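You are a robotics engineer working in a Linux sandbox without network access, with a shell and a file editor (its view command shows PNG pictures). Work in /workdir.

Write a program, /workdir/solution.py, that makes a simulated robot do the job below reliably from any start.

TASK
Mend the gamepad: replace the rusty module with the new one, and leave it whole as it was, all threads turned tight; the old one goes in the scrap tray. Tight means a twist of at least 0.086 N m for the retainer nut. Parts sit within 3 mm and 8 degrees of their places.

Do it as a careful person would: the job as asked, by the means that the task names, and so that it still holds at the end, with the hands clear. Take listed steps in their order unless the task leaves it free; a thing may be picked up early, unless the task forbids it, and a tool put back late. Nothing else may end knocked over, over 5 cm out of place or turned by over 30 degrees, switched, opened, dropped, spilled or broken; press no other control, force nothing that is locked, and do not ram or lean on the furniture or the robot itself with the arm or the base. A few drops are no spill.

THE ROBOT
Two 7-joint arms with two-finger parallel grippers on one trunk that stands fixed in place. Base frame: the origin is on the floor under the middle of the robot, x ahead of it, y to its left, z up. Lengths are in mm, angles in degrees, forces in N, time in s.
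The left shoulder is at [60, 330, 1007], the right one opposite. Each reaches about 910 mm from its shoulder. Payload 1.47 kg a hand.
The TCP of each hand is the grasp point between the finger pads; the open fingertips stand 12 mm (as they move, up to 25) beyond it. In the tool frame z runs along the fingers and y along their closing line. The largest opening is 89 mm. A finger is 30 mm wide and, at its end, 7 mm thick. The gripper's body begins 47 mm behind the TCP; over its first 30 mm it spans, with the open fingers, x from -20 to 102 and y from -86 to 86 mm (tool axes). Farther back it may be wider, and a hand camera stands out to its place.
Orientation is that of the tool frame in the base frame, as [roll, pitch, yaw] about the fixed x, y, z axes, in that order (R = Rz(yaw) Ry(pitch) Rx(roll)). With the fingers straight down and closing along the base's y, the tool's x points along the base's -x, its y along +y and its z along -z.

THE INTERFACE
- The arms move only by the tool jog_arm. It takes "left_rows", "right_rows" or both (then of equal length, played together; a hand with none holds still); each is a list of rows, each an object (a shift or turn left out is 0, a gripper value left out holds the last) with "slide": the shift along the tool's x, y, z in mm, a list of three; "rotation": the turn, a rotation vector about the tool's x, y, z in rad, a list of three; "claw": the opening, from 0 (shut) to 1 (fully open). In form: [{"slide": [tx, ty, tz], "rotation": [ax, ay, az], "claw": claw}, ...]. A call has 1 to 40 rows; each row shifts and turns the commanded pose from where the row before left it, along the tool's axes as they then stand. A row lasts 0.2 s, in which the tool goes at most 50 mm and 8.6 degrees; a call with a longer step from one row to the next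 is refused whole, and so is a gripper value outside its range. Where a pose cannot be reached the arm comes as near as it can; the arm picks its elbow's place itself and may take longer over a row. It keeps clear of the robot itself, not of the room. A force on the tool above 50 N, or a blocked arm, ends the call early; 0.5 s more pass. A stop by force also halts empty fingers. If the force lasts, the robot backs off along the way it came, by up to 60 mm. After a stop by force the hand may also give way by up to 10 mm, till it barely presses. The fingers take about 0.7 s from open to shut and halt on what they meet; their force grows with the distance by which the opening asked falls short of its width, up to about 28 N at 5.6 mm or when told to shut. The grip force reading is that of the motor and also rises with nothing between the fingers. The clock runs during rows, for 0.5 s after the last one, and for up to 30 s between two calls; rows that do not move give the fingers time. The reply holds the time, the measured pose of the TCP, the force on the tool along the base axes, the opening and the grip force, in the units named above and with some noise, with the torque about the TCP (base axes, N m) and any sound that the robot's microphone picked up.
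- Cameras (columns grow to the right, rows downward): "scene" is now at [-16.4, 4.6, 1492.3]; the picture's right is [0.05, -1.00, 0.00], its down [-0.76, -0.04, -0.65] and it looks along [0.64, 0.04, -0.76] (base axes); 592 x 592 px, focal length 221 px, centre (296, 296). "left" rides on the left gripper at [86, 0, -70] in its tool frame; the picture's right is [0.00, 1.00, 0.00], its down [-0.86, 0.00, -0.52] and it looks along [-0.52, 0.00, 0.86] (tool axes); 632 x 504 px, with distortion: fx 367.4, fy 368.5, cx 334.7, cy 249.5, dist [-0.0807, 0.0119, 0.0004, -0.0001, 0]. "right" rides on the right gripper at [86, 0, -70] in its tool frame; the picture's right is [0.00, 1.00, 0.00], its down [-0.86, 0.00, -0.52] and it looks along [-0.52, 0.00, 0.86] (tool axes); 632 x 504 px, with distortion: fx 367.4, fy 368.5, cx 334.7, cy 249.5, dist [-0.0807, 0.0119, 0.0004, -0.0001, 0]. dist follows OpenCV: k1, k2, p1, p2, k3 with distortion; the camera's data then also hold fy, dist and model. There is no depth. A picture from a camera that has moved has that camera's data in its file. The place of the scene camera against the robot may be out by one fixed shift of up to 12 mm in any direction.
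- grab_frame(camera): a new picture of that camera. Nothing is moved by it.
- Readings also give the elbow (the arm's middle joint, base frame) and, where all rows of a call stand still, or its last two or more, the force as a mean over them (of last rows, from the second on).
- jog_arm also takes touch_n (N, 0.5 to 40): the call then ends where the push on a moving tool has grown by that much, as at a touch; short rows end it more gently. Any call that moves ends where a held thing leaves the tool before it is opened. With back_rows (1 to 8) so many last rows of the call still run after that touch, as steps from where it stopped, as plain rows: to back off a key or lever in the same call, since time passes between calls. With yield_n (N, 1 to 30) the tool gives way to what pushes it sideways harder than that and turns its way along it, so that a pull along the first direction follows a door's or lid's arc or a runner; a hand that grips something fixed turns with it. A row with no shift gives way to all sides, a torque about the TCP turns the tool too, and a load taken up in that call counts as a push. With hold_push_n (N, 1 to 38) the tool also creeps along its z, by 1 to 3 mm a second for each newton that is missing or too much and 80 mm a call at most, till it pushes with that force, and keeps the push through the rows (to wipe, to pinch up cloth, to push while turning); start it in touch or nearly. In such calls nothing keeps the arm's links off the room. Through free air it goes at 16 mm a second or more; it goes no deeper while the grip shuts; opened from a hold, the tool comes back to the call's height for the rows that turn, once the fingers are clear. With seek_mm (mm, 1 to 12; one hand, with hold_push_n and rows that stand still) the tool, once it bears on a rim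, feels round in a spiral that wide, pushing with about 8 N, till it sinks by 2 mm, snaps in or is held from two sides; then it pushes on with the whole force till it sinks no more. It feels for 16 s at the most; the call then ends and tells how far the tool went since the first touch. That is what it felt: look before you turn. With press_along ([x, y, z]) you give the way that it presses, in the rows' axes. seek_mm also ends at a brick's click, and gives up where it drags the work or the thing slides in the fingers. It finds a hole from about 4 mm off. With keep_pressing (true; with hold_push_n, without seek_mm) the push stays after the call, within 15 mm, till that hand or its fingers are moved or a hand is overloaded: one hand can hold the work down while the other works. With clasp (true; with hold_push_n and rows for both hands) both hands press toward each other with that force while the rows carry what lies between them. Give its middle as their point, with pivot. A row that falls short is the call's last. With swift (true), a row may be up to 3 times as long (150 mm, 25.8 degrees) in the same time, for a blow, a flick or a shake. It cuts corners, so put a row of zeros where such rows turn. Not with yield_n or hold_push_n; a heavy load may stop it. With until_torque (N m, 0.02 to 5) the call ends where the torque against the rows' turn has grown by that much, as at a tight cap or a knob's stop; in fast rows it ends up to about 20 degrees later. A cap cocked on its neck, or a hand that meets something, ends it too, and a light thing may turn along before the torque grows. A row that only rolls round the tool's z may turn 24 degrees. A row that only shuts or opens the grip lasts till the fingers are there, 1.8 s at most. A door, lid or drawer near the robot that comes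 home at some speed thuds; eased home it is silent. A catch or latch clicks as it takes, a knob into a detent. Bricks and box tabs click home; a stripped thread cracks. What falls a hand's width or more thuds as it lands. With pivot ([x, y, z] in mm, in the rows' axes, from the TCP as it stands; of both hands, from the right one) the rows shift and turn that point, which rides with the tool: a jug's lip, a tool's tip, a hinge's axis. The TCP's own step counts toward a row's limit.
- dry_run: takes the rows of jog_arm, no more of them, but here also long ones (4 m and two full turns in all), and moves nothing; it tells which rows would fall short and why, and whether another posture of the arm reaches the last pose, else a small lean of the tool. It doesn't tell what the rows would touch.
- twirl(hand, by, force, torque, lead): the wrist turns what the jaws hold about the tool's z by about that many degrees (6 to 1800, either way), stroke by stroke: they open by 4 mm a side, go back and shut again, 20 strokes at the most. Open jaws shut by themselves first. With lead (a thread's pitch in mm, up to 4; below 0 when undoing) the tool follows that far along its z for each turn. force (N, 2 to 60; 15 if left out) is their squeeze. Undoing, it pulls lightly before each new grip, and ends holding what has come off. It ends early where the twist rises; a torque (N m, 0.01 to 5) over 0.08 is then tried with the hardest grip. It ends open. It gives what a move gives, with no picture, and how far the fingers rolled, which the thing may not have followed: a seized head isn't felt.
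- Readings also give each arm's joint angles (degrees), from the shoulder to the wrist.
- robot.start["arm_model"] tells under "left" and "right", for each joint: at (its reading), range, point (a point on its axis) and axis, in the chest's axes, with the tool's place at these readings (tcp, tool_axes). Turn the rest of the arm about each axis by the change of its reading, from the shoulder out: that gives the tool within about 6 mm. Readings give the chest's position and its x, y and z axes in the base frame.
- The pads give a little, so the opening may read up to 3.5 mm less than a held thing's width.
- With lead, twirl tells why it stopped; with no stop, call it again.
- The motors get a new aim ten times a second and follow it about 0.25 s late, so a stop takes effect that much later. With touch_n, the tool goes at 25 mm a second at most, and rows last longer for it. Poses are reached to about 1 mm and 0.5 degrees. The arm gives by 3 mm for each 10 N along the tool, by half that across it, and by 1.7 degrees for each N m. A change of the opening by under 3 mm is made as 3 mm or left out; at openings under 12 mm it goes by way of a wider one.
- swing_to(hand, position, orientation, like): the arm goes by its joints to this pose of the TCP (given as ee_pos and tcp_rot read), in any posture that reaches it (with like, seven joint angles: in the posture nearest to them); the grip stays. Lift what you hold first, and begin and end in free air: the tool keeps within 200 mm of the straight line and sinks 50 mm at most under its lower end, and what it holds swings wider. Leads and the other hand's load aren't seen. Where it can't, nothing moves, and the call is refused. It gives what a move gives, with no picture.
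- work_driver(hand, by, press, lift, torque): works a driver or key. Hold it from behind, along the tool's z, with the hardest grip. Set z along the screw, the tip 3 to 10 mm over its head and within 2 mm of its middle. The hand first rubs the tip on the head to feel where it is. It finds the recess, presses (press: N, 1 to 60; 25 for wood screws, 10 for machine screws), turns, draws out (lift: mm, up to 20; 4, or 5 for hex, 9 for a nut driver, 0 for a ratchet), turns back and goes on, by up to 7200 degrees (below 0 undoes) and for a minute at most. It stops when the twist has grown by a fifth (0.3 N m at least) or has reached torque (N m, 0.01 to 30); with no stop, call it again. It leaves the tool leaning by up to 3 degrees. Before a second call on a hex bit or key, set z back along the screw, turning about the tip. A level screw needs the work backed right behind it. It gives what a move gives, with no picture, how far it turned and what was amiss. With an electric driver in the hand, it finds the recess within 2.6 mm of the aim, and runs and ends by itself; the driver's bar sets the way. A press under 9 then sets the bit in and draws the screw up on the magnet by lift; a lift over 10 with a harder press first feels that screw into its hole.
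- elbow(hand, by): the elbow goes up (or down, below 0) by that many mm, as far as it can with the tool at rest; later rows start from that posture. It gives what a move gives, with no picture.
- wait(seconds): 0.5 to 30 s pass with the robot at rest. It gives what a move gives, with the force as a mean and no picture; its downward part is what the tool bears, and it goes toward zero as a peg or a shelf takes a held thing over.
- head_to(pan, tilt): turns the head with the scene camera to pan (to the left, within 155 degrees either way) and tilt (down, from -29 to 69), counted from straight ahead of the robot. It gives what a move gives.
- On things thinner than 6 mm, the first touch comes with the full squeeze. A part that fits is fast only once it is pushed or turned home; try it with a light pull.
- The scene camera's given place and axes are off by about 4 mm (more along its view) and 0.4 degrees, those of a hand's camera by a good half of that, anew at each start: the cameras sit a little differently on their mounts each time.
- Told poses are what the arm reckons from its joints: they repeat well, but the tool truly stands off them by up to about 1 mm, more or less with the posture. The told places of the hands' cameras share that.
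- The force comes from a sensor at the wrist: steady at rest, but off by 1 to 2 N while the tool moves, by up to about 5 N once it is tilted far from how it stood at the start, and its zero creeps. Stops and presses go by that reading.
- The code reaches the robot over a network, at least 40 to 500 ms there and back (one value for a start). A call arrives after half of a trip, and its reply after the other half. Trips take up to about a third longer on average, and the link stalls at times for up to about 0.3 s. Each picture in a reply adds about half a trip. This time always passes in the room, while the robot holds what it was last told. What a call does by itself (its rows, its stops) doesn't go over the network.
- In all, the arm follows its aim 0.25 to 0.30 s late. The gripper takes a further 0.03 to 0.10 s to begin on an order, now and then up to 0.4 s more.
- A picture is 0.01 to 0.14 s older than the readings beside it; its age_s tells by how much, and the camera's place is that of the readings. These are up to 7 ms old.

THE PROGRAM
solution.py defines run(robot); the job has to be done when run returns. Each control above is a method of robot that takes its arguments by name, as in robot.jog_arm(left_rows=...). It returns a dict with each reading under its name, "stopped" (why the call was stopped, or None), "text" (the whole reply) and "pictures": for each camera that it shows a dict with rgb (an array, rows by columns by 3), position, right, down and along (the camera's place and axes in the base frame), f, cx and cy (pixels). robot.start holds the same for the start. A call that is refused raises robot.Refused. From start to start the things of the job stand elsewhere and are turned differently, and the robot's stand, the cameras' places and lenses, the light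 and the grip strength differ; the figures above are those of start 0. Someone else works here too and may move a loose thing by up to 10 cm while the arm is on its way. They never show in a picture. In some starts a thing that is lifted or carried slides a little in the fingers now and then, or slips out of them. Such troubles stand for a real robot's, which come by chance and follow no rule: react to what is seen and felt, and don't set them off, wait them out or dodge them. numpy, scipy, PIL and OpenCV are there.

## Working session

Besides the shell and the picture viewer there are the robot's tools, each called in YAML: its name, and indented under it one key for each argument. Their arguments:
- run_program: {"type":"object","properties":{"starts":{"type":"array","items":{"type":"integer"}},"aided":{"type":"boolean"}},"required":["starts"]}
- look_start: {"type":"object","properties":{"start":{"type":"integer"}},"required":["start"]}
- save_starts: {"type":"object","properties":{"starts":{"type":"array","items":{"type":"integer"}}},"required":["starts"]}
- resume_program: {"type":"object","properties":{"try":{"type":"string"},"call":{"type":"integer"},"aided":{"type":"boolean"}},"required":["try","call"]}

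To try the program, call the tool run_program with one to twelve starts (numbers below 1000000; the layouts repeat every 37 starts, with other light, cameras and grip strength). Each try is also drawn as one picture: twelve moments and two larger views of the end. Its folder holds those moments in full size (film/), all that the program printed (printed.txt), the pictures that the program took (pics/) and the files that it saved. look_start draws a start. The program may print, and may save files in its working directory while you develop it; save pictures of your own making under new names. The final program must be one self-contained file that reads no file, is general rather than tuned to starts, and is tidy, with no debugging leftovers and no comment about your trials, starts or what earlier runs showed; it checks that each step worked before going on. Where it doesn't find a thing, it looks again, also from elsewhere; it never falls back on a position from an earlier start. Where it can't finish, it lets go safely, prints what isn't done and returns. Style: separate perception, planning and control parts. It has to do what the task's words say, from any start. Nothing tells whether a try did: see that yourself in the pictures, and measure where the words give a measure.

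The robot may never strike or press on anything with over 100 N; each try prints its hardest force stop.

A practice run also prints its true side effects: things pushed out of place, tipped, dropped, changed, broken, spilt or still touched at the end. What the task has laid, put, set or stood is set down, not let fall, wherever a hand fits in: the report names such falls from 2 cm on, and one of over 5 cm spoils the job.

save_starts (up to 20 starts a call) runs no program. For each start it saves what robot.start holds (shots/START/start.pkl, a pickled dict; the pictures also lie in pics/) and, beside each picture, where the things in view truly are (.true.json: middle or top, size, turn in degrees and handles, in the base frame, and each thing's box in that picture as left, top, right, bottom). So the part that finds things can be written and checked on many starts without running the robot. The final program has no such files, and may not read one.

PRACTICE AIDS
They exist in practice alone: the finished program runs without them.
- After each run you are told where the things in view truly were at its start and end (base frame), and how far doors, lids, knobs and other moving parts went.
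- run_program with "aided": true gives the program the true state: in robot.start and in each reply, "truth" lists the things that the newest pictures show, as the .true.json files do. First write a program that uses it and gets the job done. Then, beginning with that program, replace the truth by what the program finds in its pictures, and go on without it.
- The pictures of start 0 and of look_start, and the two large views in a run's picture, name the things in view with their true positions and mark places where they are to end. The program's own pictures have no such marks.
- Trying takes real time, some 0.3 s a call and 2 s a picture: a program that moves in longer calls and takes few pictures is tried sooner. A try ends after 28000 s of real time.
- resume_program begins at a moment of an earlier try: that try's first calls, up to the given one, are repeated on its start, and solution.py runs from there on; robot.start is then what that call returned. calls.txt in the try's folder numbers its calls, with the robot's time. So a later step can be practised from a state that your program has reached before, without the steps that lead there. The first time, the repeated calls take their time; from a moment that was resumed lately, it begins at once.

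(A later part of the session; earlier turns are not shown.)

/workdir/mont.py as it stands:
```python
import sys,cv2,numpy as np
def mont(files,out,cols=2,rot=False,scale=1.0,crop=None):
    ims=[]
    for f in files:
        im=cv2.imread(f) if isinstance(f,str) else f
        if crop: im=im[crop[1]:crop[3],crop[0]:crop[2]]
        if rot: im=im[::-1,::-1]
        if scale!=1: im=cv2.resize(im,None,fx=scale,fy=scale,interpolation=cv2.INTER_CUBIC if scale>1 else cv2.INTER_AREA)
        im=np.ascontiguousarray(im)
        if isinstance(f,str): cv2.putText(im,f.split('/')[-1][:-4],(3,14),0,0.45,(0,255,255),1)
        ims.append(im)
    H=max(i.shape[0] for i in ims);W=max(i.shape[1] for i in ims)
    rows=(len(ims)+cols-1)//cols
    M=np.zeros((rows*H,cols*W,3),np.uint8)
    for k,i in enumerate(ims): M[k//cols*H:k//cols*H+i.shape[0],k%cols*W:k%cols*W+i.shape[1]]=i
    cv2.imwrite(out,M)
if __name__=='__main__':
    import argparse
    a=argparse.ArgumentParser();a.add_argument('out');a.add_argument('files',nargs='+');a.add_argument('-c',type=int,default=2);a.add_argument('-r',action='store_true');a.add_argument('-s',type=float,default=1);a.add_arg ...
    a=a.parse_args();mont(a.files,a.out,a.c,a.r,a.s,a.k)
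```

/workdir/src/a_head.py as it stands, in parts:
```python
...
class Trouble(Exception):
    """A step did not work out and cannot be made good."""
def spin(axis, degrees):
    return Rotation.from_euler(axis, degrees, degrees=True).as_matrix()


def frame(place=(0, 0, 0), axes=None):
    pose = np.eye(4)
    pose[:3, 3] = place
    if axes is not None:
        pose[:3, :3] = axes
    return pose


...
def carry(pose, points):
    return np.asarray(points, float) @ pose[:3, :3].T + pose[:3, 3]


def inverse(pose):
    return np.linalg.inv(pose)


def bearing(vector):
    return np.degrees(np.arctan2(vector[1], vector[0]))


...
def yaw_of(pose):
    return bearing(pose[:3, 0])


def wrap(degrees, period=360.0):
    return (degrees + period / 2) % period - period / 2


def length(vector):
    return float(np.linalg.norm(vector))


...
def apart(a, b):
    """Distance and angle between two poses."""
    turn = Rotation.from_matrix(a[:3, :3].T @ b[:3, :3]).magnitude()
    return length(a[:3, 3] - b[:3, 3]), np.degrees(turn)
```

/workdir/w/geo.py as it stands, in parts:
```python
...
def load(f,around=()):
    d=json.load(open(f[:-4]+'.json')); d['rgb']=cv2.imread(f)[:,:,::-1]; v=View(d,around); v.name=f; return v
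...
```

View /workdir/v/a.png

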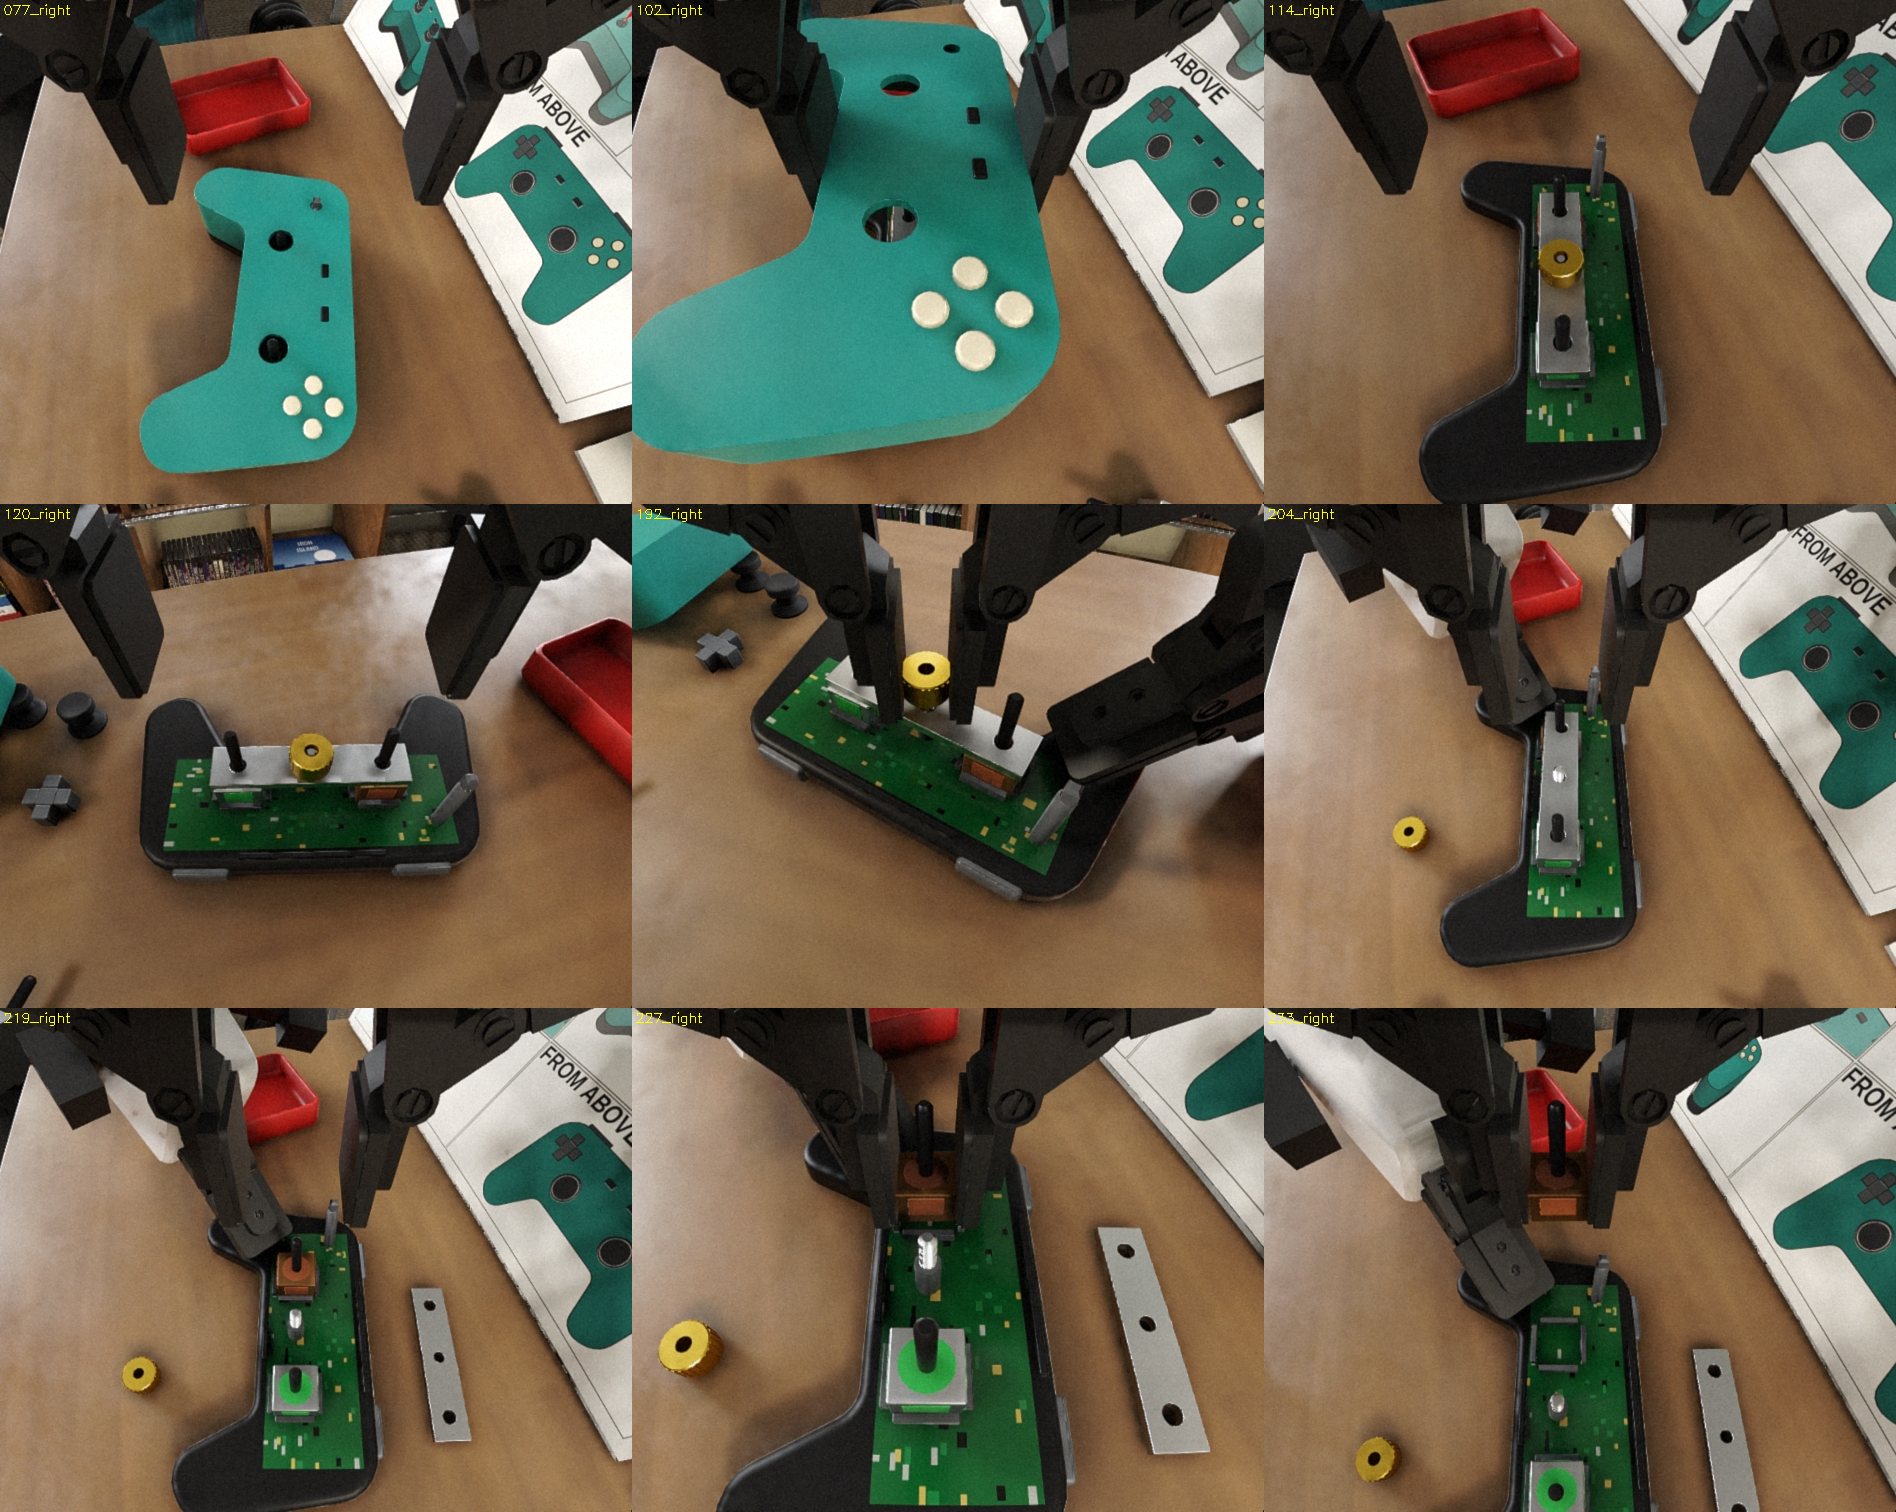

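```bash
cd /workdir; python3 - <<'E'
import pickle,numpy as np
for s in range(0,37,2):
    d=pickle.load(open(f'shots/{s}/start.pkl','rb'))
    print(s,d['left_ee_pos'],d['left_tcp_rot'],d['right_ee_pos'],d['right_tcp_rot'],d['right_joint angles'][-1],d['chest position'],d['head pan, tilt'])
print(d.keys()); print(d['arm_model']['right']); print(d['text'])
E
head -30 runs/017_start0/calls.txt | cut -c1-250; ls runs/017_start0
```

```text
0 [418.8, 197.2, 1078.0] [-179.9, -0.1, -179.9] [432.1, -166.2, 1029.8] [180.0, 0.0, -180.0] -146.4 [-0.1, -0.0, 1007.0] [3.1, 49.8]
2 [388.0, 50.8, 1087.3] [180.0, 0.0, 179.9] [371.0, -276.4, 1087.6] [-180.0, 0.1, -179.9] -139.5 [-0.0, -0.0, 1006.8] [-6.2, 54.3]
4 [459.3, 56.3, 994.2] [-180.0, 0.1, -180.0] [558.9, -326.1, 997.6] [-179.9, 0.0, 180.0] -147.3 [0.0, -0.2, 1007.0] [0.7, 43.5]
6 [383.3, 79.1, 1057.0] [179.9, 0.0, 180.0] [490.7, -360.7, 1064.0] [-179.9, 0.0, -180.0] -154.6 [-0.1, -0.1, 1007.1] [6.6, 38.9]
8 [461.3, 41.0, 999.7] [180.0, 0.0, -179.9] [494.5, -307.4, 1035.9] [-179.9, 0.0, -180.0] -149.5 [0.0, -0.1, 1006.9] [5.4, 43.3]
10 [423.3, 187.1, 1029.8] [180.0, 0.0, -179.9] [434.7, -247.7, 1065.6] [-180.0, 0.0, -180.0] -138.6 [0.0, 0.0, 1007.1] [-6.3, 50.5]
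12 [451.9, 99.1, 1032.0] [180.0, 0.0, 180.0] [420.7, -193.4, 1068.8] [179.8, 0.0, 179.6] -132.4 [-0.0, -0.1, 1006.8] [-0.1, 51.9]
14 [442.8, 135.6, 1025.0] [179.9, 0.0, -179.9] [402.4, -228.6, 1053.0] [-180.0, 0.0, -180.0] -145.5 [-0.0, -0.1, 1007.1] [-10.4, 43.6]
16 [384.9, 70.9, 1061.6] [180.0, 0.0, 180.0] [373.9, -272.9, 1077.0] [-179.9, -0.1, 180.0] -139.3 [0.1, -0.1, 1007.2] [-0.3, 51.4]
18 [437.8, 149.4, 1049.3] [180.0, 0.0, -180.0] [525.2, -228.3, 1001.5] [179.9, 0.1, -180.0] -145.2 [-0.1, 0.0, 1006.8] [-11.8, 53.1]
20 [445.4, 125.5, 1037.7] [180.0, 0.0, -180.0] [425.4, -182.8, 1044.0] [180.0, 0.0, 180.0] -146.2 [-0.0, -0.0, 1007.2] [-6.7, 51.3]
22 [435.0, 155.0, 1000.3] [179.9, -0.1, 179.7] [399.4, -234.3, 1086.7] [179.9, 0.0, 180.0] -131.8 [0.1, 0.1, 1007.1] [7.5, 47.5]
24 [421.4, 190.8, 1071.2] [180.0, 0.0, -180.0] [380.6, -93.1, 1085.4] [-180.0, 0.0, -180.0] -141.4 [0.0, 0.1, 1006.9] [4.1, 48.3]
26 [438.0, 247.3, 1021.0] [-180.0, 0.0, -180.0] [421.1, -192.4, 1046.3] [180.0, 0.1, 180.0] -138.5 [-0.0, 0.1, 1007.0] [-5.2, 53.5]
28 [428.6, 174.3, 999.0] [-180.0, 0.0, -179.9] [418.4, -197.6, 1042.1] [-179.9, 0.0, 180.0] -145.9 [-0.2, 0.2, 1007.1] [-3.5, 49.9]
30 [452.5, 98.9, 1022.9] [-180.0, 0.0, -179.9] [460.0, -365.2, 999.5] [-180.0, 0.0, -179.9] -152.0 [0.2, -0.2, 1007.1] [-7.6, 58.4]
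32 [458.7, 208.1, 988.2] [-180.0, -0.1, -179.9] [435.0, -157.5, 1039.0] [-180.0, 0.0, -179.9] -146.7 [0.1, -0.1, 1007.0] [-2.5, 44.8]
34 [457.5, 73.3, 987.8] [180.0, 0.1, -179.9] [403.9, -226.0, 1073.3] [-180.0, 0.0, -180.0] -139.3 [-0.1, 0.2, 1007.0] [-18.3, 47.2]
36 [386.8, 61.3, 1061.1] [180.0, 0.0, 180.0] [428.9, -323.9, 1017.8] [179.9, 0.2, 180.0] -142.8 [0.1, -0.0, 1007.0] [-6.8, 41.0]
dict_keys(['stopped', 'text', 't', 'left_ee_pos', 'left_tcp_rot', 'left_wrist_force', 'left_moment', 'left_width', 'left_gripper_force', 'left_joint angles', 'left_elbow', 'right_ee_pos', 'right_tcp_rot', 'right_wrist_force', 'right_moment', 'right_width', 'right_gripper_force', 'right_joint angles', 'right_elbow', 'chest position', 'chest axes', 'head pan, tilt', 'pictures', 'arm_model'])
{'at': [78.83, -49.82, -55.9, 126.63, -39.29, 87.43, -142.81], 'range': [[-175.0, 175.0], [-116.0, 118.0], [-175.0, 175.0], [-3.0, 181.0], [-175.0, 175.0], [-95.0, 178.0], [-175.0, 175.0]], 'point': [[60.0, -330.0, 0.0], [60.0, -330.0, 0.0], [16.6, -549.6, 189.0], [63.0, -539.4, 211.5], [367.4, -370.4, 257.3], [367.4, -370.4, 257.3], [428.2, -324.3, 160.6]], 'axis': [[0.0, 0.0, 1.0], [-0.9811, 0.1937, 0.0], [-0.148, -0.7495, 0.6452], [-0.4465, 0.6328, 0.6327], [0.7965, 0.6032, -0.0412], [-0.6037, 0.7972, -0.0001], [0.003, 0.0021, -1.0]], 'slides': [False, False, False, False, False, False, False], 'tcp': [428.7, -324.0, 10.8], 'tool_axes': [[-1.0, 0.001, -0.003], [0.001, 1.0, 0.0021], [0.003, 0.0021, -1.0]]}
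t: 0.0
left_ee_pos: [386.8, 61.3, 1061.1]
left_tcp_rot: [180.0, 0.0, 180.0]
left_wrist_force: [0.0, 0.1, 0.0]
left_moment: [-0.01, 0.0, 0.0]
left_width: 88.9
left_gripper_force: 0.0
left_joint angles: [36.6, -10.9, 2.6, 113.2, 0.5, 77.7, -141.0]
left_elbow: [55.0, 330.0, 1305.2]
right_ee_pos: [428.9, -323.9, 1017.8]
right_tcp_rot: [179.9, 0.2, 180.0]
right_wrist_force: [-0.1, 0.1, 0.0]
right_moment: [-0.01, -0.02, 0.0]
right_width: 88.9
right_gripper_force: 0.0
right_joint angles: [78.8, -49.8, -55.9, 126.6, -39.3, 87.4, -142.8]
right_elbow: [62.8, -539.1, 1218.9]
chest position: [0.1, -0.0, 1007.0]
chest axes: [[1.0, 0.0004, 0.0], [-0.0004, 1.0, 0.0], [0.0, 0.0, 1.0]]
head pan, tilt: [-6.8, 41.0]
1 3.7 s jog_arm
2 5.2 s jog_arm
3 6.4 s jog_arm
4 8.7 s jog_arm
5 10.4 s jog_arm
6 13.5 s jog_arm
7 17.2 s jog_arm
8 19.8 s jog_arm
9 22.4 s jog_arm
10 22.6 s grab_frame
11 23.8 s jog_arm
12 24.9 s jog_arm
13 26.1 s jog_arm
14 27.2 s jog_arm
15 28.4 s jog_arm
16 30.3 s jog_arm
17 31.4 s jog_arm
18 33.0 s jog_arm
19 34.3 s jog_arm
20 36.7 s jog_arm
21 37.9 s jog_arm
22 39.2 s jog_arm
23 40.9 s jog_arm
24 43.0 s jog_arm
25 43.2 s grab_frame
26 44.4 s jog_arm
27 45.5 s jog_arm
28 46.7 s jog_arm
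29 47.9 s jog_arm
30 48.1 s grab_frame
calls.txt
film
film.png
pics
printed.txt
solution.py
```

```bash
cd /workdir; cat > src/e_move.py <<'E'
# ======================================================================================
# Control
# ======================================================================================

class Arm:
    """One arm and its hand. Every move starts from the measured pose, so errors do not add up."""

    def __init__(self, robot, side, readings):
        self.robot, self.side, self.readings = robot, side, readings
        shoulder = readings['arm_model'][side]['point'][0]
        self.shoulder = np.add(readings['chest position'], shoulder)

    def read(self, name):
        return np.array(self.readings[f'{self.side}_{name}'], float)

    @property
    def pose(self):
        return frame(self.read('ee_pos'), spin('xyz', self.read('tcp_rot')))

    @property
    def width(self):
        return float(self.read('width'))

    @property
    def force(self):
        return self.read('wrist_force')

    @property
    def stopped(self):
        return self.readings['stopped']

    @property
    def heard(self):
        return 'heard' in self.readings['text']

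    def play(self, rows, **options):
        for first in range(0, len(rows), 40):
            self.readings.update(self.robot.jog_arm(**{f'{self.side}_rows': rows[first:first + 40]}, **options))
            if self.stopped:
                break

    def path(self, goals, stride=45.0):
        """Poses from here through the goals, a row apart, rolling the way that the wrist can."""
        poses = [self.pose]
        roll = self.read('joint angles')[6] + 170
        for goal in goals:
            roll += wrap(wrist_roll(poses[-1], self.shoulder) - roll)
            ahead = wrist_roll(goal, self.shoulder) - roll
            legs, twist = glide(poses[-1], goal, ahead, stride)
            poses += legs
            roll += twist
        return poses

    def follow(self, poses, opening=None, **options):
        rows = [row(inverse(a) @ b) for a, b in zip(poses, poses[1:])] + [{}]
        if opening is not None:
            rows[0]['claw'] = min(1.0, opening / WIDEST)
        self.play(rows, **options)

    def go(self, *goals, opening=None, stride=45.0):
        """Move through free air."""
        self.follow(self.path(goals, stride), opening)
        miss, turn = apart(self.pose, goals[-1])
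        if self.stopped or miss > 10 or turn > 4:
            raise Trouble(f'the {self.side} hand did not get to its goal: {self.stopped or "out of reach"}')

    def grip(self, opening):
        self.play([{'claw': min(1.0, opening / WIDEST)}])


def row(step):
    return {'slide': step[:3, 3].tolist(), 'rotation': Rotation.from_matrix(step[:3, :3]).as_rotvec().tolist()}
E
cat > src/d_plan.py <<'E'
# ======================================================================================
# Planning
# ======================================================================================

WIDEST = 89.0
DOWN = np.diag([-1.0, 1.0, -1.0])
CAMERA = frame((86, 0, -70), spin('y', -31.2) @ spin('z', 90))


def hand_axes(side, tilt=0.0, roll=0.0):
    """Axes of a hand whose wrist leans to the bearing `side`; without roll its camera is there too."""
    return spin('z', side + 180) @ spin('y', -tilt) @ DOWN @ spin('z', roll)


def wrist_roll(pose, shoulder):
    """Roll of the hand from 0 to 360; the wrist's stop lies where the camera faces the shoulder."""
    return -bearing(carry(inverse(pose), shoulder)) % 360


def glide(start, goal, roll, stride):
    """Poses along a straight line, with about that much roll on the way; also the exact roll."""
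    turn = start[:3, :3].T @ goal[:3, :3]
    axis = np.cross(UP, turn[:, 2])
    tilt = np.arctan2(length(axis), turn[2, 2])
    swing = axis / (length(axis) + 1e-12) * tilt
    twist = roll + wrap(yaw_of(Rotation.from_rotvec(-swing).as_matrix() @ turn) - roll)
    shift = goal[:3, 3] - start[:3, 3]
    count = int(np.ceil(max(length(shift) / stride, np.hypot(np.degrees(tilt), twist) / 8.4, 1)))
    shares = np.arange(1, count + 1) / count
    return [frame(start[:3, 3] + share * shift,
                  start[:3, :3] @ Rotation.from_rotvec(share * swing).as_matrix() @ spin('z', share * twist))
            for share in shares], twist
E
cat > build.py <<'E'
import sys,glob
parts=[open(f).read().rstrip('\n') for f in sorted(glob.glob('/workdir/src/?_*.py'))]
if len(sys.argv)>1: parts.append(open(sys.argv[1]).read().rstrip('\n'))
open('/workdir/solution.py','w').write('\n\n\n'.join(parts)+'\n')
compile(open('/workdir/solution.py').read(),'solution.py','exec')
E
mkdir -p t; cat > t/survey.py <<'E'
def run(robot):
    rd=dict(robot.start); R=Arm(robot,'right',rd); L=Arm(robot,'left',rd)
    up=lambda a:frame(np.r_[a.pose[:2,3],max(1100,a.pose[2,3])],a.pose[:3,:3])
    L.go(up(L),frame((280,430,1100),DOWN)); print(L.read('joint angles'),L.read('elbow'))
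    R.go(up(R))
    for x,y in((450,-200),(520,60),(720,-10),(720,-280)):
        cam=frame((x,y,1200),hand_axes(0)@spin('z',90))
        R.go(cam@inverse(CAMERA)); p=robot.grab_frame(camera='right')['pictures']['right']
        print(rd['t'],p['position'],p['along'],R.read('joint angles'))
    robot.grab_frame(camera='scene')
E
python3 build.py t/survey.py; python3 -c "
exec(open('solution.py').read())
print(CAMERA.round(2)); c=frame((450,-200,1200),hand_axes(0)@spin('z',90))@inverse(CAMERA); print(c.round(2)); S=np.array([60,-330,1007]); print(wrist_roll(c,S),wrist_roll(frame((432,-166,1030),DOWN),S),wrist_roll(frame((432,-166,1030),DOWN@spin('z',20)),S))"
```

```text
[[  0.    -0.86  -0.52  86.  ]
 [  1.     0.     0.     0.  ]
 [  0.    -0.52   0.86 -70.  ]
 [  0.     0.     0.     1.  ]]
[[ 8.60000e-01 -0.00000e+00  5.20000e-01  4.12700e+02]
 [-0.00000e+00 -1.00000e+00 -0.00000e+00 -2.00000e+02]
 [ 5.20000e-01 -0.00000e+00 -8.60000e-01  1.09557e+03]
 [ 0.00000e+00  0.00000e+00  0.00000e+00  1.00000e+00]]
200.50700339235962 23.7907738657772 43.7907738657772
```

run_program:
  starts: [0,1,2,3,4,6,14,15,16,21,23,26]

```text
start 0: the program crashed; ended at 8 s after 3 calls; force stops 0; side effects: none; picture: runs/020_start0/film.png
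truly, at the start (base frame, mm): gamepad body middle [634.0, -49.0, 766.0], turned -58.0 degrees; module middle [783.0, -92.0, 750.0], turned -171.0 degrees; top shell middle [634.0, -49.0, 770.0], turned -58.0 degrees; direction cross middle [629.0, 13.0, 791.0], turned -58.0 degrees; thumb cap middle [626.0, -19.0, 795.0], turned -58.0 degrees; thumb cap middle [658.0, -70.0, 795.0], turned -58.0 degrees; scrap tray top [503.0, 95.0, 744.0], turned -124.0 degrees; scrap tray middle [503.0, 95.0, 751.0], turned -124.0 degrees; leaflet middle [727.0, 197.0, 873.0], turned -45.0 degrees
truly, at the end (base frame, mm): gamepad body middle [634.0, -49.0, 766.0], turned -58.0 degrees; module middle [783.0, -92.0, 750.0], turned -171.0 degrees; top shell middle [634.0, -49.0, 770.0], turned -58.0 degrees; direction cross middle [629.0, 13.0, 791.0], turned -58.0 degrees; thumb cap middle [626.0, -19.0, 795.0], turned -58.0 degrees; thumb cap middle [658.0, -70.0, 795.0], turned -58.0 degrees; scrap tray top [503.0, 95.0, 744.0], turned -124.0 degrees; scrap tray middle [503.0, 95.0, 751.0], turned -124.0 degrees; leaflet middle [727.0, 197.0, 873.0], turned -45.0 degrees
Traceback (most recent call last):
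  File "solution.py", line 453, in run
    L.go(up(L),frame((280,430,1100),DOWN)); print(L.read('joint angles'),L.read('elbow'))
    ~~~~^^^^^^^^^^^^^^^^^^^^^^^^^^^^^^^^^^
  File "solution.py", line 440, in go
    raise Trouble(f'the {self.side} hand did not get to its goal: {self.stopped or "out of reach"}')
<run_path>.Trouble: the left hand did not get to its goal: out of reach

start 1: the program crashed; ended at 8 s after 3 calls; force stops 0; side effects: none; picture: runs/020_start1/film.png
truly, at the start (base frame, mm): gamepad body middle [626.0, -64.0, 766.0], turned -7.0 degrees; module middle [780.0, -112.0, 750.0], turned 16.0 degrees; top shell middle [626.0, -64.0, 770.0], turned -7.0 degrees; direction cross middle [574.0, -29.0, 791.0], turned -7.0 degrees; thumb cap middle [597.0, -51.0, 795.0], turned -7.0 degrees; thumb cap middle [657.0, -58.0, 795.0], turned -7.0 degrees; scrap tray top [566.0, 147.0, 744.0], turned -62.0 degrees; scrap tray middle [566.0, 147.0, 751.0], turned -62.0 degrees
truly, at the end (base frame, mm): gamepad body middle [626.0, -64.0, 766.0], turned -7.0 degrees; module middle [780.0, -112.0, 750.0], turned 16.0 degrees; top shell middle [626.0, -64.0, 770.0], turned -7.0 degrees; direction cross middle [574.0, -29.0, 791.0], turned -7.0 degrees; thumb cap middle [597.0, -51.0, 795.0], turned -7.0 degrees; thumb cap middle [657.0, -58.0, 795.0], turned -7.0 degrees; scrap tray top [566.0, 147.0, 744.0], turned -62.0 degrees; scrap tray middle [566.0, 147.0, 751.0], turned -62.0 degrees
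Traceback (most recent call last):
  File "solution.py", line 453, in run
    L.go(up(L),frame((280,430,1100),DOWN)); print(L.read('joint angles'),L.read('elbow'))
    ~~~~^^^^^^^^^^^^^^^^^^^^^^^^^^^^^^^^^^
  File "solution.py", line 440, in go
    raise Trouble(f'the {self.side} hand did not get to its goal: {self.stopped or "out of reach"}')
<run_path>.Trouble: the left hand did not get to its goal: out of reach

start 2: the program crashed; ended at 9 s after 3 calls; force stops 0; side effects: none; picture: runs/020_start2/film.png
truly, at the start (base frame, mm): gamepad body middle [590.0, -236.0, 766.0], turned -76.0 degrees; module middle [657.0, -79.0, 750.0], turned 68.0 degrees; top shell middle [590.0, -236.0, 770.0], turned -76.0 degrees; direction cross middle [605.0, -176.0, 791.0], turned -76.0 degrees; thumb cap middle [592.0, -204.0, 795.0], turned -76.0 degrees; thumb cap middle [606.0, -263.0, 795.0], turned -76.0 degrees; scrap tray top [503.0, -31.0, 744.0], turned -85.0 degrees; scrap tray middle [503.0, -31.0, 751.0], turned -85.0 degrees; leaflet middle [692.0, 91.0, 873.0], turned -45.0 degrees
truly, at the end (base frame, mm): gamepad body middle [590.0, -236.0, 766.0], turned -76.0 degrees; module middle [657.0, -79.0, 750.0], turned 68.0 degrees; top shell middle [590.0, -236.0, 770.0], turned -76.0 degrees; direction cross middle [605.0, -176.0, 791.0], turned -76.0 degrees; thumb cap middle [592.0, -204.0, 795.0], turned -76.0 degrees; thumb cap middle [606.0, -263.0, 795.0], turned -76.0 degrees; scrap tray top [503.0, -31.0, 744.0], turned -85.0 degrees; scrap tray middle [503.0, -31.0, 751.0], turned -85.0 degrees; leaflet middle [692.0, 91.0, 873.0], turned -45.0 degrees
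Traceback (most recent call last):
  File "solution.py", line 453, in run
    L.go(up(L),frame((280,430,1100),DOWN)); print(L.read('joint angles'),L.read('elbow'))
    ~~~~^^^^^^^^^^^^^^^^^^^^^^^^^^^^^^^^^^
  File "solution.py", line 440, in go
    raise Trouble(f'the {self.side} hand did not get to its goal: {self.stopped or "out of reach"}')
<run_path>.Trouble: the left hand did not get to its goal: out of reach

start 3: the program crashed; ended at 7 s after 3 calls; force stops 0; side effects: none; picture: runs/020_start3/film.png
truly, at the start (base frame, mm): gamepad body middle [522.0, 7.0, 766.0], turned -59.0 degrees; module middle [839.0, -87.0, 750.0], turned -156.0 degrees; top shell middle [522.0, 7.0, 770.0], turned -59.0 degrees; direction cross middle [517.0, 68.0, 791.0], turned -59.0 degrees; thumb cap middle [514.0, 37.0, 795.0], turned -59.0 degrees; thumb cap middle [545.0, -14.0, 795.0], turned -59.0 degrees; scrap tray top [633.0, 81.0, 744.0], turned -51.0 degrees; scrap tray middle [633.0, 81.0, 751.0], turned -51.0 degrees; leaflet middle [763.0, 233.0, 873.0], turned -45.0 degrees
truly, at the end (base frame, mm): gamepad body middle [522.0, 7.0, 766.0], turned -59.0 degrees; module middle [839.0, -87.0, 750.0], turned -156.0 degrees; top shell middle [522.0, 7.0, 770.0], turned -59.0 degrees; direction cross middle [517.0, 68.0, 791.0], turned -59.0 degrees; thumb cap middle [514.0, 37.0, 795.0], turned -59.0 degrees; thumb cap middle [545.0, -14.0, 795.0], turned -59.0 degrees; scrap tray top [633.0, 81.0, 744.0], turned -51.0 degrees; scrap tray middle [633.0, 81.0, 751.0], turned -51.0 degrees; leaflet middle [763.0, 233.0, 873.0], turned -45.0 degrees
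Traceback (most recent call last):
  File "solution.py", line 453, in run
    L.go(up(L),frame((280,430,1100),DOWN)); print(L.read('joint angles'),L.read('elbow'))
    ~~~~^^^^^^^^^^^^^^^^^^^^^^^^^^^^^^^^^^
  File "solution.py", line 440, in go
    raise Trouble(f'the {self.side} hand did not get to its goal: {self.stopped or "out of reach"}')
<run_path>.Trouble: the left hand did not get to its goal: out of reach

start 4: the program crashed; ended at 8 s after 3 calls; force stops 0; side effects: none; picture: runs/020_start4/film.png
truly, at the start (base frame, mm): gamepad body middle [699.0, -158.0, 766.0], turned -127.0 degrees; module middle [653.0, -87.0, 750.0], turned -131.0 degrees; top shell middle [699.0, -158.0, 770.0], turned -127.0 degrees; direction cross middle [754.0, -130.0, 791.0], turned -127.0 degrees; thumb cap middle [724.0, -139.0, 795.0], turned -127.0 degrees; thumb cap middle [688.0, -187.0, 795.0], turned -127.0 degrees; scrap tray top [570.0, -2.0, 744.0], turned 176.0 degrees; scrap tray middle [570.0, -2.0, 751.0], turned 176.0 degrees; leaflet middle [763.0, 162.0, 873.0], turned -45.0 degrees
truly, at the end (base frame, mm): gamepad body middle [699.0, -158.0, 766.0], turned -127.0 degrees; module middle [653.0, -87.0, 750.0], turned -131.0 degrees; top shell middle [699.0, -158.0, 770.0], turned -127.0 degrees; direction cross middle [754.0, -130.0, 791.0], turned -127.0 degrees; thumb cap middle [724.0, -139.0, 795.0], turned -127.0 degrees; thumb cap middle [688.0, -187.0, 795.0], turned -127.0 degrees; scrap tray top [570.0, -2.0, 744.0], turned 176.0 degrees; scrap tray middle [570.0, -2.0, 751.0], turned 176.0 degrees; leaflet middle [763.0, 162.0, 873.0], turned -45.0 degrees
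Traceback (most recent call last):
  File "solution.py", line 453, in run
    L.go(up(L),frame((280,430,1100),DOWN)); print(L.read('joint angles'),L.read('elbow'))
    ~~~~^^^^^^^^^^^^^^^^^^^^^^^^^^^^^^^^^^
  File "solution.py", line 440, in go
    raise Trouble(f'the {self.side} hand did not get to its goal: {self.stopped or "out of reach"}')
<run_path>.Trouble: the left hand did not get to its goal: out of reach

start 6: the program crashed; ended at 7 s after 3 calls; force stops 0; side effects: none; picture: runs/020_start6/film.png
truly, at the start (base frame, mm): gamepad body middle [701.0, -125.0, 766.0], turned -5.0 degrees; module middle [839.0, -182.0, 750.0], turned 11.0 degrees; top shell middle [701.0, -125.0, 770.0], turned -5.0 degrees; direction cross middle [649.0, -92.0, 791.0], turned -5.0 degrees; thumb cap middle [672.0, -114.0, 795.0], turned -5.0 degrees; thumb cap middle [732.0, -119.0, 795.0], turned -5.0 degrees; scrap tray top [538.0, 109.0, 744.0], turned 176.0 degrees; scrap tray middle [538.0, 109.0, 751.0], turned 176.0 degrees
truly, at the end (base frame, mm): gamepad body middle [701.0, -125.0, 766.0], turned -5.0 degrees; module middle [839.0, -182.0, 750.0], turned 11.0 degrees; top shell middle [701.0, -125.0, 770.0], turned -5.0 degrees; direction cross middle [649.0, -92.0, 791.0], turned -5.0 degrees; thumb cap middle [672.0, -114.0, 795.0], turned -5.0 degrees; thumb cap middle [732.0, -119.0, 795.0], turned -5.0 degrees; scrap tray top [538.0, 109.0, 744.0], turned 176.0 degrees; scrap tray middle [538.0, 109.0, 751.0], turned 176.0 degrees
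Traceback (most recent call last):
  File "solution.py", line 453, in run
    L.go(up(L),frame((280,430,1100),DOWN)); print(L.read('joint angles'),L.read('elbow'))
    ~~~~^^^^^^^^^^^^^^^^^^^^^^^^^^^^^^^^^^
  File "solution.py", line 440, in go
    raise Trouble(f'the {self.side} hand did not get to its goal: {self.stopped or "out of reach"}')
<run_path>.Trouble: the left hand did not get to its goal: out of reach

start 14: the program crashed; ended at 6 s after 3 calls; force stops 0; side effects: none; picture: runs/020_start14/film.png
truly, at the start (base frame, mm): gamepad body middle [653.0, -159.0, 766.0], turned -43.0 degrees; module middle [444.0, -82.0, 750.0], turned -29.0 degrees; top shell middle [653.0, -159.0, 770.0], turned -43.0 degrees; direction cross middle [632.0, -101.0, 791.0], turned -43.0 degrees; thumb cap middle [637.0, -132.0, 795.0], turned -43.0 degrees; thumb cap middle [681.0, -173.0, 795.0], turned -43.0 degrees; scrap tray top [488.0, 71.0, 744.0], turned 56.0 degrees; scrap tray middle [488.0, 71.0, 751.0], turned 56.0 degrees; leaflet middle [692.0, 162.0, 873.0], turned -45.0 degrees
truly, at the end (base frame, mm): gamepad body middle [653.0, -159.0, 766.0], turned -43.0 degrees; module middle [444.0, -82.0, 750.0], turned -29.0 degrees; top shell middle [653.0, -159.0, 770.0], turned -43.0 degrees; direction cross middle [632.0, -101.0, 791.0], turned -43.0 degrees; thumb cap middle [637.0, -132.0, 795.0], turned -43.0 degrees; thumb cap middle [681.0, -173.0, 795.0], turned -43.0 degrees; scrap tray top [488.0, 71.0, 744.0], turned 56.0 degrees; scrap tray middle [488.0, 71.0, 751.0], turned 56.0 degrees; leaflet middle [692.0, 162.0, 873.0], turned -45.0 degrees
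Traceback (most recent call last):
  File "solution.py", line 453, in run
    L.go(up(L),frame((280,430,1100),DOWN)); print(L.read('joint angles'),L.read('elbow'))
    ~~~~^^^^^^^^^^^^^^^^^^^^^^^^^^^^^^^^^^
  File "solution.py", line 440, in go
    raise Trouble(f'the {self.side} hand did not get to its goal: {self.stopped or "out of reach"}')
<run_path>.Trouble: the left hand did not get to its goal: out of reach

start 15: the program crashed; ended at 7 s after 3 calls; force stops 0; side effects: none; picture: runs/020_start15/film.png
truly, at the start (base frame, mm): gamepad body middle [513.0, 38.0, 766.0], turned -35.0 degrees; module middle [729.0, -188.0, 750.0], turned -130.0 degrees; top shell middle [513.0, 38.0, 770.0], turned -35.0 degrees; direction cross middle [484.0, 93.0, 791.0], turned -35.0 degrees; thumb cap middle [494.0, 63.0, 795.0], turned -35.0 degrees; thumb cap middle [543.0, 29.0, 795.0], turned -35.0 degrees; scrap tray top [612.0, -126.0, 744.0], turned -32.0 degrees; leaflet middle [692.0, 162.0, 873.0], turned -45.0 degrees; scrap tray middle [612.0, -126.0, 751.0], turned -32.0 degrees
truly, at the end (base frame, mm): gamepad body middle [513.0, 38.0, 766.0], turned -35.0 degrees; module middle [729.0, -188.0, 750.0], turned -130.0 degrees; top shell middle [513.0, 38.0, 770.0], turned -35.0 degrees; direction cross middle [484.0, 93.0, 791.0], turned -35.0 degrees; thumb cap middle [494.0, 63.0, 795.0], turned -35.0 degrees; thumb cap middle [543.0, 29.0, 795.0], turned -35.0 degrees; scrap tray top [612.0, -126.0, 744.0], turned -32.0 degrees; leaflet middle [692.0, 162.0, 873.0], turned -45.0 degrees; scrap tray middle [612.0, -126.0, 751.0], turned -32.0 degrees
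Traceback (most recent call last):
  File "solution.py", line 453, in run
    L.go(up(L),frame((280,430,1100),DOWN)); print(L.read('joint angles'),L.read('elbow'))
    ~~~~^^^^^^^^^^^^^^^^^^^^^^^^^^^^^^^^^^
  File "solution.py", line 440, in go
    raise Trouble(f'the {self.side} hand did not get to its goal: {self.stopped or "out of reach"}')
<run_path>.Trouble: the left hand did not get to its goal: out of reach

start 16: the program crashed; ended at 7 s after 3 calls; force stops 0; side effects: none; picture: runs/020_start16/film.png
truly, at the start (base frame, mm): gamepad body middle [541.0, -127.0, 766.0], turned -59.0 degrees; module middle [734.0, -53.0, 750.0], turned 81.0 degrees; top shell middle [541.0, -127.0, 770.0], turned -59.0 degrees; direction cross middle [537.0, -66.0, 791.0], turned -59.0 degrees; thumb cap middle [533.0, -97.0, 795.0], turned -59.0 degrees; thumb cap middle [565.0, -148.0, 795.0], turned -59.0 degrees; scrap tray top [379.0, -163.0, 744.0], turned 9.0 degrees; leaflet middle [425.0, 104.0, 873.0], turned 0.0 degrees; scrap tray middle [379.0, -163.0, 751.0], turned 9.0 degrees; pulley sheave middle [395.0, 285.0, 749.0], turned 180.0 degrees; pulley sheave middle [490.0, 285.0, 749.0], turned 180.0 degrees; flanged bearing middle [433.0, 370.0, 748.0], turned 180.0 degrees; flanged bearing middle [495.0, 370.0, 748.0], turned 180.0 degrees
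truly, at the end (base frame, mm): gamepad body middle [541.0, -127.0, 766.0], turned -59.0 degrees; module middle [734.0, -53.0, 750.0], turned 81.0 degrees; top shell middle [541.0, -127.0, 770.0], turned -59.0 degrees; direction cross middle [537.0, -66.0, 791.0], turned -59.0 degrees; thumb cap middle [533.0, -97.0, 795.0], turned -59.0 degrees; thumb cap middle [565.0, -148.0, 795.0], turned -59.0 degrees; scrap tray top [379.0, -163.0, 744.0], turned 9.0 degrees; leaflet middle [425.0, 104.0, 873.0], turned 0.0 degrees; scrap tray middle [379.0, -163.0, 751.0], turned 9.0 degrees; pulley sheave middle [395.0, 285.0, 749.0], turned 180.0 degrees; pulley sheave middle [490.0, 285.0, 749.0], turned 180.0 degrees; flanged bearing middle [433.0, 370.0, 748.0], turned 180.0 degrees; flanged bearing middle [495.0, 370.0, 748.0], turned 180.0 degrees
Traceback (most recent call last):
  File "solution.py", line 453, in run
    L.go(up(L),frame((280,430,1100),DOWN)); print(L.read('joint angles'),L.read('elbow'))
    ~~~~^^^^^^^^^^^^^^^^^^^^^^^^^^^^^^^^^^
  File "solution.py", line 440, in go
    raise Trouble(f'the {self.side} hand did not get to its goal: {self.stopped or "out of reach"}')
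<run_path>.Trouble: the left hand did not get to its goal: out of reach

start 21: the program crashed; ended at 6 s after 3 calls; force stops 0; side effects: none; picture: runs/020_start21/film.png
truly, at the start (base frame, mm): gamepad body middle [668.0, 15.0, 766.0], turned -90.0 degrees; module middle [848.0, -215.0, 750.0], turned -138.0 degrees; top shell middle [668.0, 15.0, 770.0], turned -90.0 degrees; direction cross middle [696.0, 70.0, 791.0], turned -90.0 degrees; thumb cap middle [677.0, 45.0, 795.0], turned -90.0 degrees; thumb cap middle [678.0, -15.0, 795.0], turned -90.0 degrees; scrap tray top [609.0, 215.0, 744.0], turned -50.0 degrees; scrap tray middle [609.0, 215.0, 751.0], turned -50.0 degrees
truly, at the end (base frame, mm): gamepad body middle [668.0, 15.0, 766.0], turned -90.0 degrees; module middle [848.0, -215.0, 750.0], turned -138.0 degrees; top shell middle [668.0, 15.0, 770.0], turned -90.0 degrees; direction cross middle [696.0, 70.0, 791.0], turned -90.0 degrees; thumb cap middle [677.0, 45.0, 795.0], turned -90.0 degrees; thumb cap middle [678.0, -15.0, 795.0], turned -90.0 degrees; scrap tray top [609.0, 215.0, 744.0], turned -50.0 degrees; scrap tray middle [609.0, 215.0, 751.0], turned -50.0 degrees
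Traceback (most recent call last):
  File "solution.py", line 453, in run
    L.go(up(L),frame((280,430,1100),DOWN)); print(L.read('joint angles'),L.read('elbow'))
    ~~~~^^^^^^^^^^^^^^^^^^^^^^^^^^^^^^^^^^
  File "solution.py", line 440, in go
    raise Trouble(f'the {self.side} hand did not get to its goal: {self.stopped or "out of reach"}')
<run_path>.Trouble: the left hand did not get to its goal: out of reach

start 23: the program crashed; ended at 8 s after 3 calls; force stops 0; side effects: none; picture: runs/020_start23/film.png
truly, at the start (base frame, mm): gamepad body middle [669.0, -225.0, 766.0], turned -19.0 degrees; module middle [617.0, -349.0, 750.0], turned 41.0 degrees; top shell middle [669.0, -225.0, 770.0], turned -19.0 degrees; direction cross middle [626.0, -181.0, 791.0], turned -19.0 degrees; thumb cap middle [643.0, -207.0, 795.0], turned -19.0 degrees; thumb cap middle [700.0, -226.0, 795.0], turned -19.0 degrees; scrap tray top [541.0, -78.0, 744.0], turned 100.0 degrees; scrap tray middle [541.0, -78.0, 751.0], turned 100.0 degrees; leaflet middle [727.0, 56.0, 873.0], turned -45.0 degrees
truly, at the end (base frame, mm): gamepad body middle [669.0, -225.0, 766.0], turned -19.0 degrees; module middle [617.0, -349.0, 750.0], turned 41.0 degrees; top shell middle [669.0, -225.0, 770.0], turned -19.0 degrees; direction cross middle [626.0, -181.0, 791.0], turned -19.0 degrees; thumb cap middle [643.0, -207.0, 795.0], turned -19.0 degrees; thumb cap middle [700.0, -226.0, 795.0], turned -19.0 degrees; scrap tray top [541.0, -78.0, 744.0], turned 100.0 degrees; leaflet middle [727.0, 56.0, 873.0], turned -45.0 degrees; scrap tray middle [541.0, -78.0, 751.0], turned 100.0 degrees
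Traceback (most recent call last):
  File "solution.py", line 453, in run
    L.go(up(L),frame((280,430,1100),DOWN)); print(L.read('joint angles'),L.read('elbow'))
    ~~~~^^^^^^^^^^^^^^^^^^^^^^^^^^^^^^^^^^
  File "solution.py", line 440, in go
    raise Trouble(f'the {self.side} hand did not get to its goal: {self.stopped or "out of reach"}')
<run_path>.Trouble: the left hand did not get to its goal: out of reach

start 26: the program crashed; ended at 6 s after 3 calls; force stops 0; side effects: none; picture: runs/020_start26/film.png
truly, at the start (base frame, mm): gamepad body middle [693.0, 12.0, 766.0], turned 7.0 degrees; module middle [554.0, 15.0, 750.0], turned -136.0 degrees; top shell middle [693.0, 12.0, 770.0], turned 7.0 degrees; direction cross middle [634.0, 33.0, 791.0], turned 7.0 degrees; thumb cap middle [662.0, 17.0, 795.0], turned 7.0 degrees; thumb cap middle [721.0, 24.0, 795.0], turned 7.0 degrees; scrap tray top [432.0, -22.0, 744.0], turned -9.0 degrees; leaflet middle [575.0, 254.0, 873.0], turned 0.0 degrees; scrap tray middle [432.0, -22.0, 751.0], turned -9.0 degrees; pulley sheave middle [545.0, 435.0, 749.0], turned 180.0 degrees; flanged bearing middle [583.0, 520.0, 748.0], turned 180.0 degrees; flanged bearing middle [645.0, 520.0, 748.0], turned 180.0 degrees
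truly, at the end (base frame, mm): gamepad body middle [693.0, 12.0, 766.0], turned 7.0 degrees; module middle [554.0, 15.0, 750.0], turned -136.0 degrees; top shell middle [693.0, 12.0, 770.0], turned 7.0 degrees; direction cross middle [634.0, 33.0, 791.0], turned 7.0 degrees; thumb cap middle [662.0, 17.0, 795.0], turned 7.0 degrees; thumb cap middle [721.0, 24.0, 795.0], turned 7.0 degrees; scrap tray top [432.0, -22.0, 744.0], turned -9.0 degrees; leaflet middle [575.0, 254.0, 873.0], turned 0.0 degrees; scrap tray middle [432.0, -22.0, 751.0], turned -9.0 degrees; pulley sheave middle [545.0, 435.0, 749.0], turned 180.0 degrees; flanged bearing middle [583.0, 520.0, 748.0], turned 180.0 degrees; flanged bearing middle [645.0, 520.0, 748.0], turned 180.0 degrees
Traceback (most recent call last):
  File "solution.py", line 453, in run
    L.go(up(L),frame((280,430,1100),DOWN)); print(L.read('joint angles'),L.read('elbow'))
    ~~~~^^^^^^^^^^^^^^^^^^^^^^^^^^^^^^^^^^
  File "solution.py", line 440, in go
    raise Trouble(f'the {self.side} hand did not get to its goal: {self.stopped or "out of reach"}')
<run_path>.Trouble: the left hand did not get to its goal: out of reach
```

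```bash
ls /workdir/runs
```

```text
002_start1
004_start0
005_start0
006_start0
007_start0
008_start0
009_start0
010_start0
011_start0
012_start0
013_start0
014_start0
015_start0
016_start0
017_start0
018_start0
019_start0
020_start0
020_start1
020_start14
020_start15
020_start16
020_start2
020_start21
020_start23
020_start26
020_start3
020_start4
020_start6
```

```bash
cd /workdir; cat runs/020_start0/calls.txt; python3 - <<'E'
import pickle
exec(open('solution.py').read())
d=pickle.load(open('shots/0/start.pkl','rb')); L=Arm(None,'left',d)
up=lambda a:frame(np.r_[a.pose[:2,3],max(1100,a.pose[2,3])],a.pose[:3,:3])
p=L.path([up(L),frame((280,430,1100),DOWN)]); print(len(p),L.shoulder,[round(wrist_roll(q,L.shoulder)) for q in p][::3])
E
```

```text
1 3.8 s jog_arm
2 5.5 s jog_arm
3 7.7 s jog_arm
87 [  59.9  330.  1007. ] [340, 5, 30, 55, 80, 105, 130, 155, 180, 206, 231, 256, 281, 306, 331, 324, 301, 278, 255, 232, 210, 188, 166, 144, 122, 101, 80, 59, 38]
```

```bash
cd /workdir; python3 - <<'E'
s=open('src/e_move.py').read()
old=s[s.index("        poses = [self.pose]\n"):s.index("    def follow")]
new='''        poses, joint = [self.pose], self.read('joint angles')[6]
        for goal in goals:
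            roll = joint + 175 + wrap(wrist_roll(poses[-1], self.shoulder) - joint - 175)
            ahead = wrist_roll(goal, self.shoulder) - roll
            if abs(joint + wrap(ahead)) < 165:
                ahead = wrap(ahead)
            legs, twist = glide(poses[-1], goal, ahead, stride)
            poses += legs
            joint += twist
        return poses

'''
open('src/e_move.py','w').write(s.replace(old,new))
E
python3 build.py t/survey.py
```

```text
(no output)
```

run_program:
  starts: [34]

```text
start 34: the program ran to its end; ended at 19 s after 11 calls; force stops 0; side effects: none; picture: runs/021_start34/film.png
truly, at the start (base frame, mm): gamepad body middle [545.0, -138.0, 766.0], turned 2.0 degrees; module middle [709.0, -53.0, 750.0], turned -76.0 degrees; top shell middle [545.0, -138.0, 770.0], turned 2.0 degrees; direction cross middle [489.0, -112.0, 791.0], turned 2.0 degrees; thumb cap middle [515.0, -130.0, 795.0], turned 2.0 degrees; thumb cap middle [575.0, -128.0, 795.0], turned 2.0 degrees; scrap tray top [333.0, -101.0, 744.0], turned -29.0 degrees; leaflet middle [425.0, 104.0, 873.0], turned 0.0 degrees; pulley sheave middle [490.0, 285.0, 749.0], turned 180.0 degrees; scrap tray middle [333.0, -101.0, 751.0], turned -29.0 degrees; pulley sheave middle [395.0, 285.0, 749.0], turned 180.0 degrees; flanged bearing middle [433.0, 370.0, 748.0], turned 180.0 degrees; flanged bearing middle [495.0, 370.0, 748.0], turned 180.0 degrees; pulley wall plate middle [670.0, 305.0, 776.0], turned 180.0 degrees; leaflet middle [860.0, 106.0, 873.0], turned 180.0 degrees; knurled nut middle [490.0, 445.0, 747.0], turned -180.0 degrees
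truly, at the end (base frame, mm): gamepad body middle [545.0, -138.0, 766.0], turned 2.0 degrees; module middle [709.0, -53.0, 750.0], turned -76.0 degrees; top shell middle [545.0, -138.0, 770.0], turned 2.0 degrees; direction cross middle [489.0, -112.0, 791.0], turned 2.0 degrees; thumb cap middle [515.0, -130.0, 795.0], turned 2.0 degrees; thumb cap middle [575.0, -128.0, 795.0], turned 2.0 degrees; scrap tray top [333.0, -101.0, 744.0], turned -29.0 degrees; knurled nut middle [420.0, 445.0, 747.0], turned -180.0 degrees; flanged bearing middle [433.0, 370.0, 748.0], turned 180.0 degrees; pulley sheave middle [395.0, 285.0, 749.0], turned 180.0 degrees; knurled nut middle [490.0, 445.0, 747.0], turned -180.0 degrees; flanged bearing middle [495.0, 370.0, 748.0], turned 180.0 degrees; pulley sheave middle [490.0, 285.0, 749.0], turned 180.0 degrees
[  39.1  -60.9  -30.7  130.   -27.4  105.2 -164.8] [-105.1  498.9 1189. ]
9.8 [ 449.5 -198.7 1200.4] [ 7.0e-04 -4.3e-03 -1.0e+00] [ 27.1 -42.4   0.2 142.6 -17.5  52.8  34.6]
12.6 [ 519.6   59.9 1202.2] [ 4.0e-04  2.4e-03 -1.0e+00] [ 27.4   2.9  24.  101.2 -29.5  58.8  63. ]
15.0 [ 720.2   -9.7 1200.1] [ 0.0016  0.0025 -1.    ] [ 19.2  25.7  17.   73.4 -28.2  57.3  43.1]
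17.7 [ 720.7 -279.3 1200.8] [-3.e-04 -1.e-04 -1.e+00] [ -5.7   6.1  11.5 100.8  -5.8  42.2   8.4]
```

```bash
cd /workdir; sed -i 's/frame((280,430,1100),DOWN)/frame((390,420,1110),DOWN)/; s/^        print(rd.*$//' t/survey.py; python3 build.py t/survey.py; python3 mont.py v/a.png runs/021_start34/pics/00[4-9]_right.png runs/021_start34/pics/01*.png -c 3
```

```text
(no output)
```

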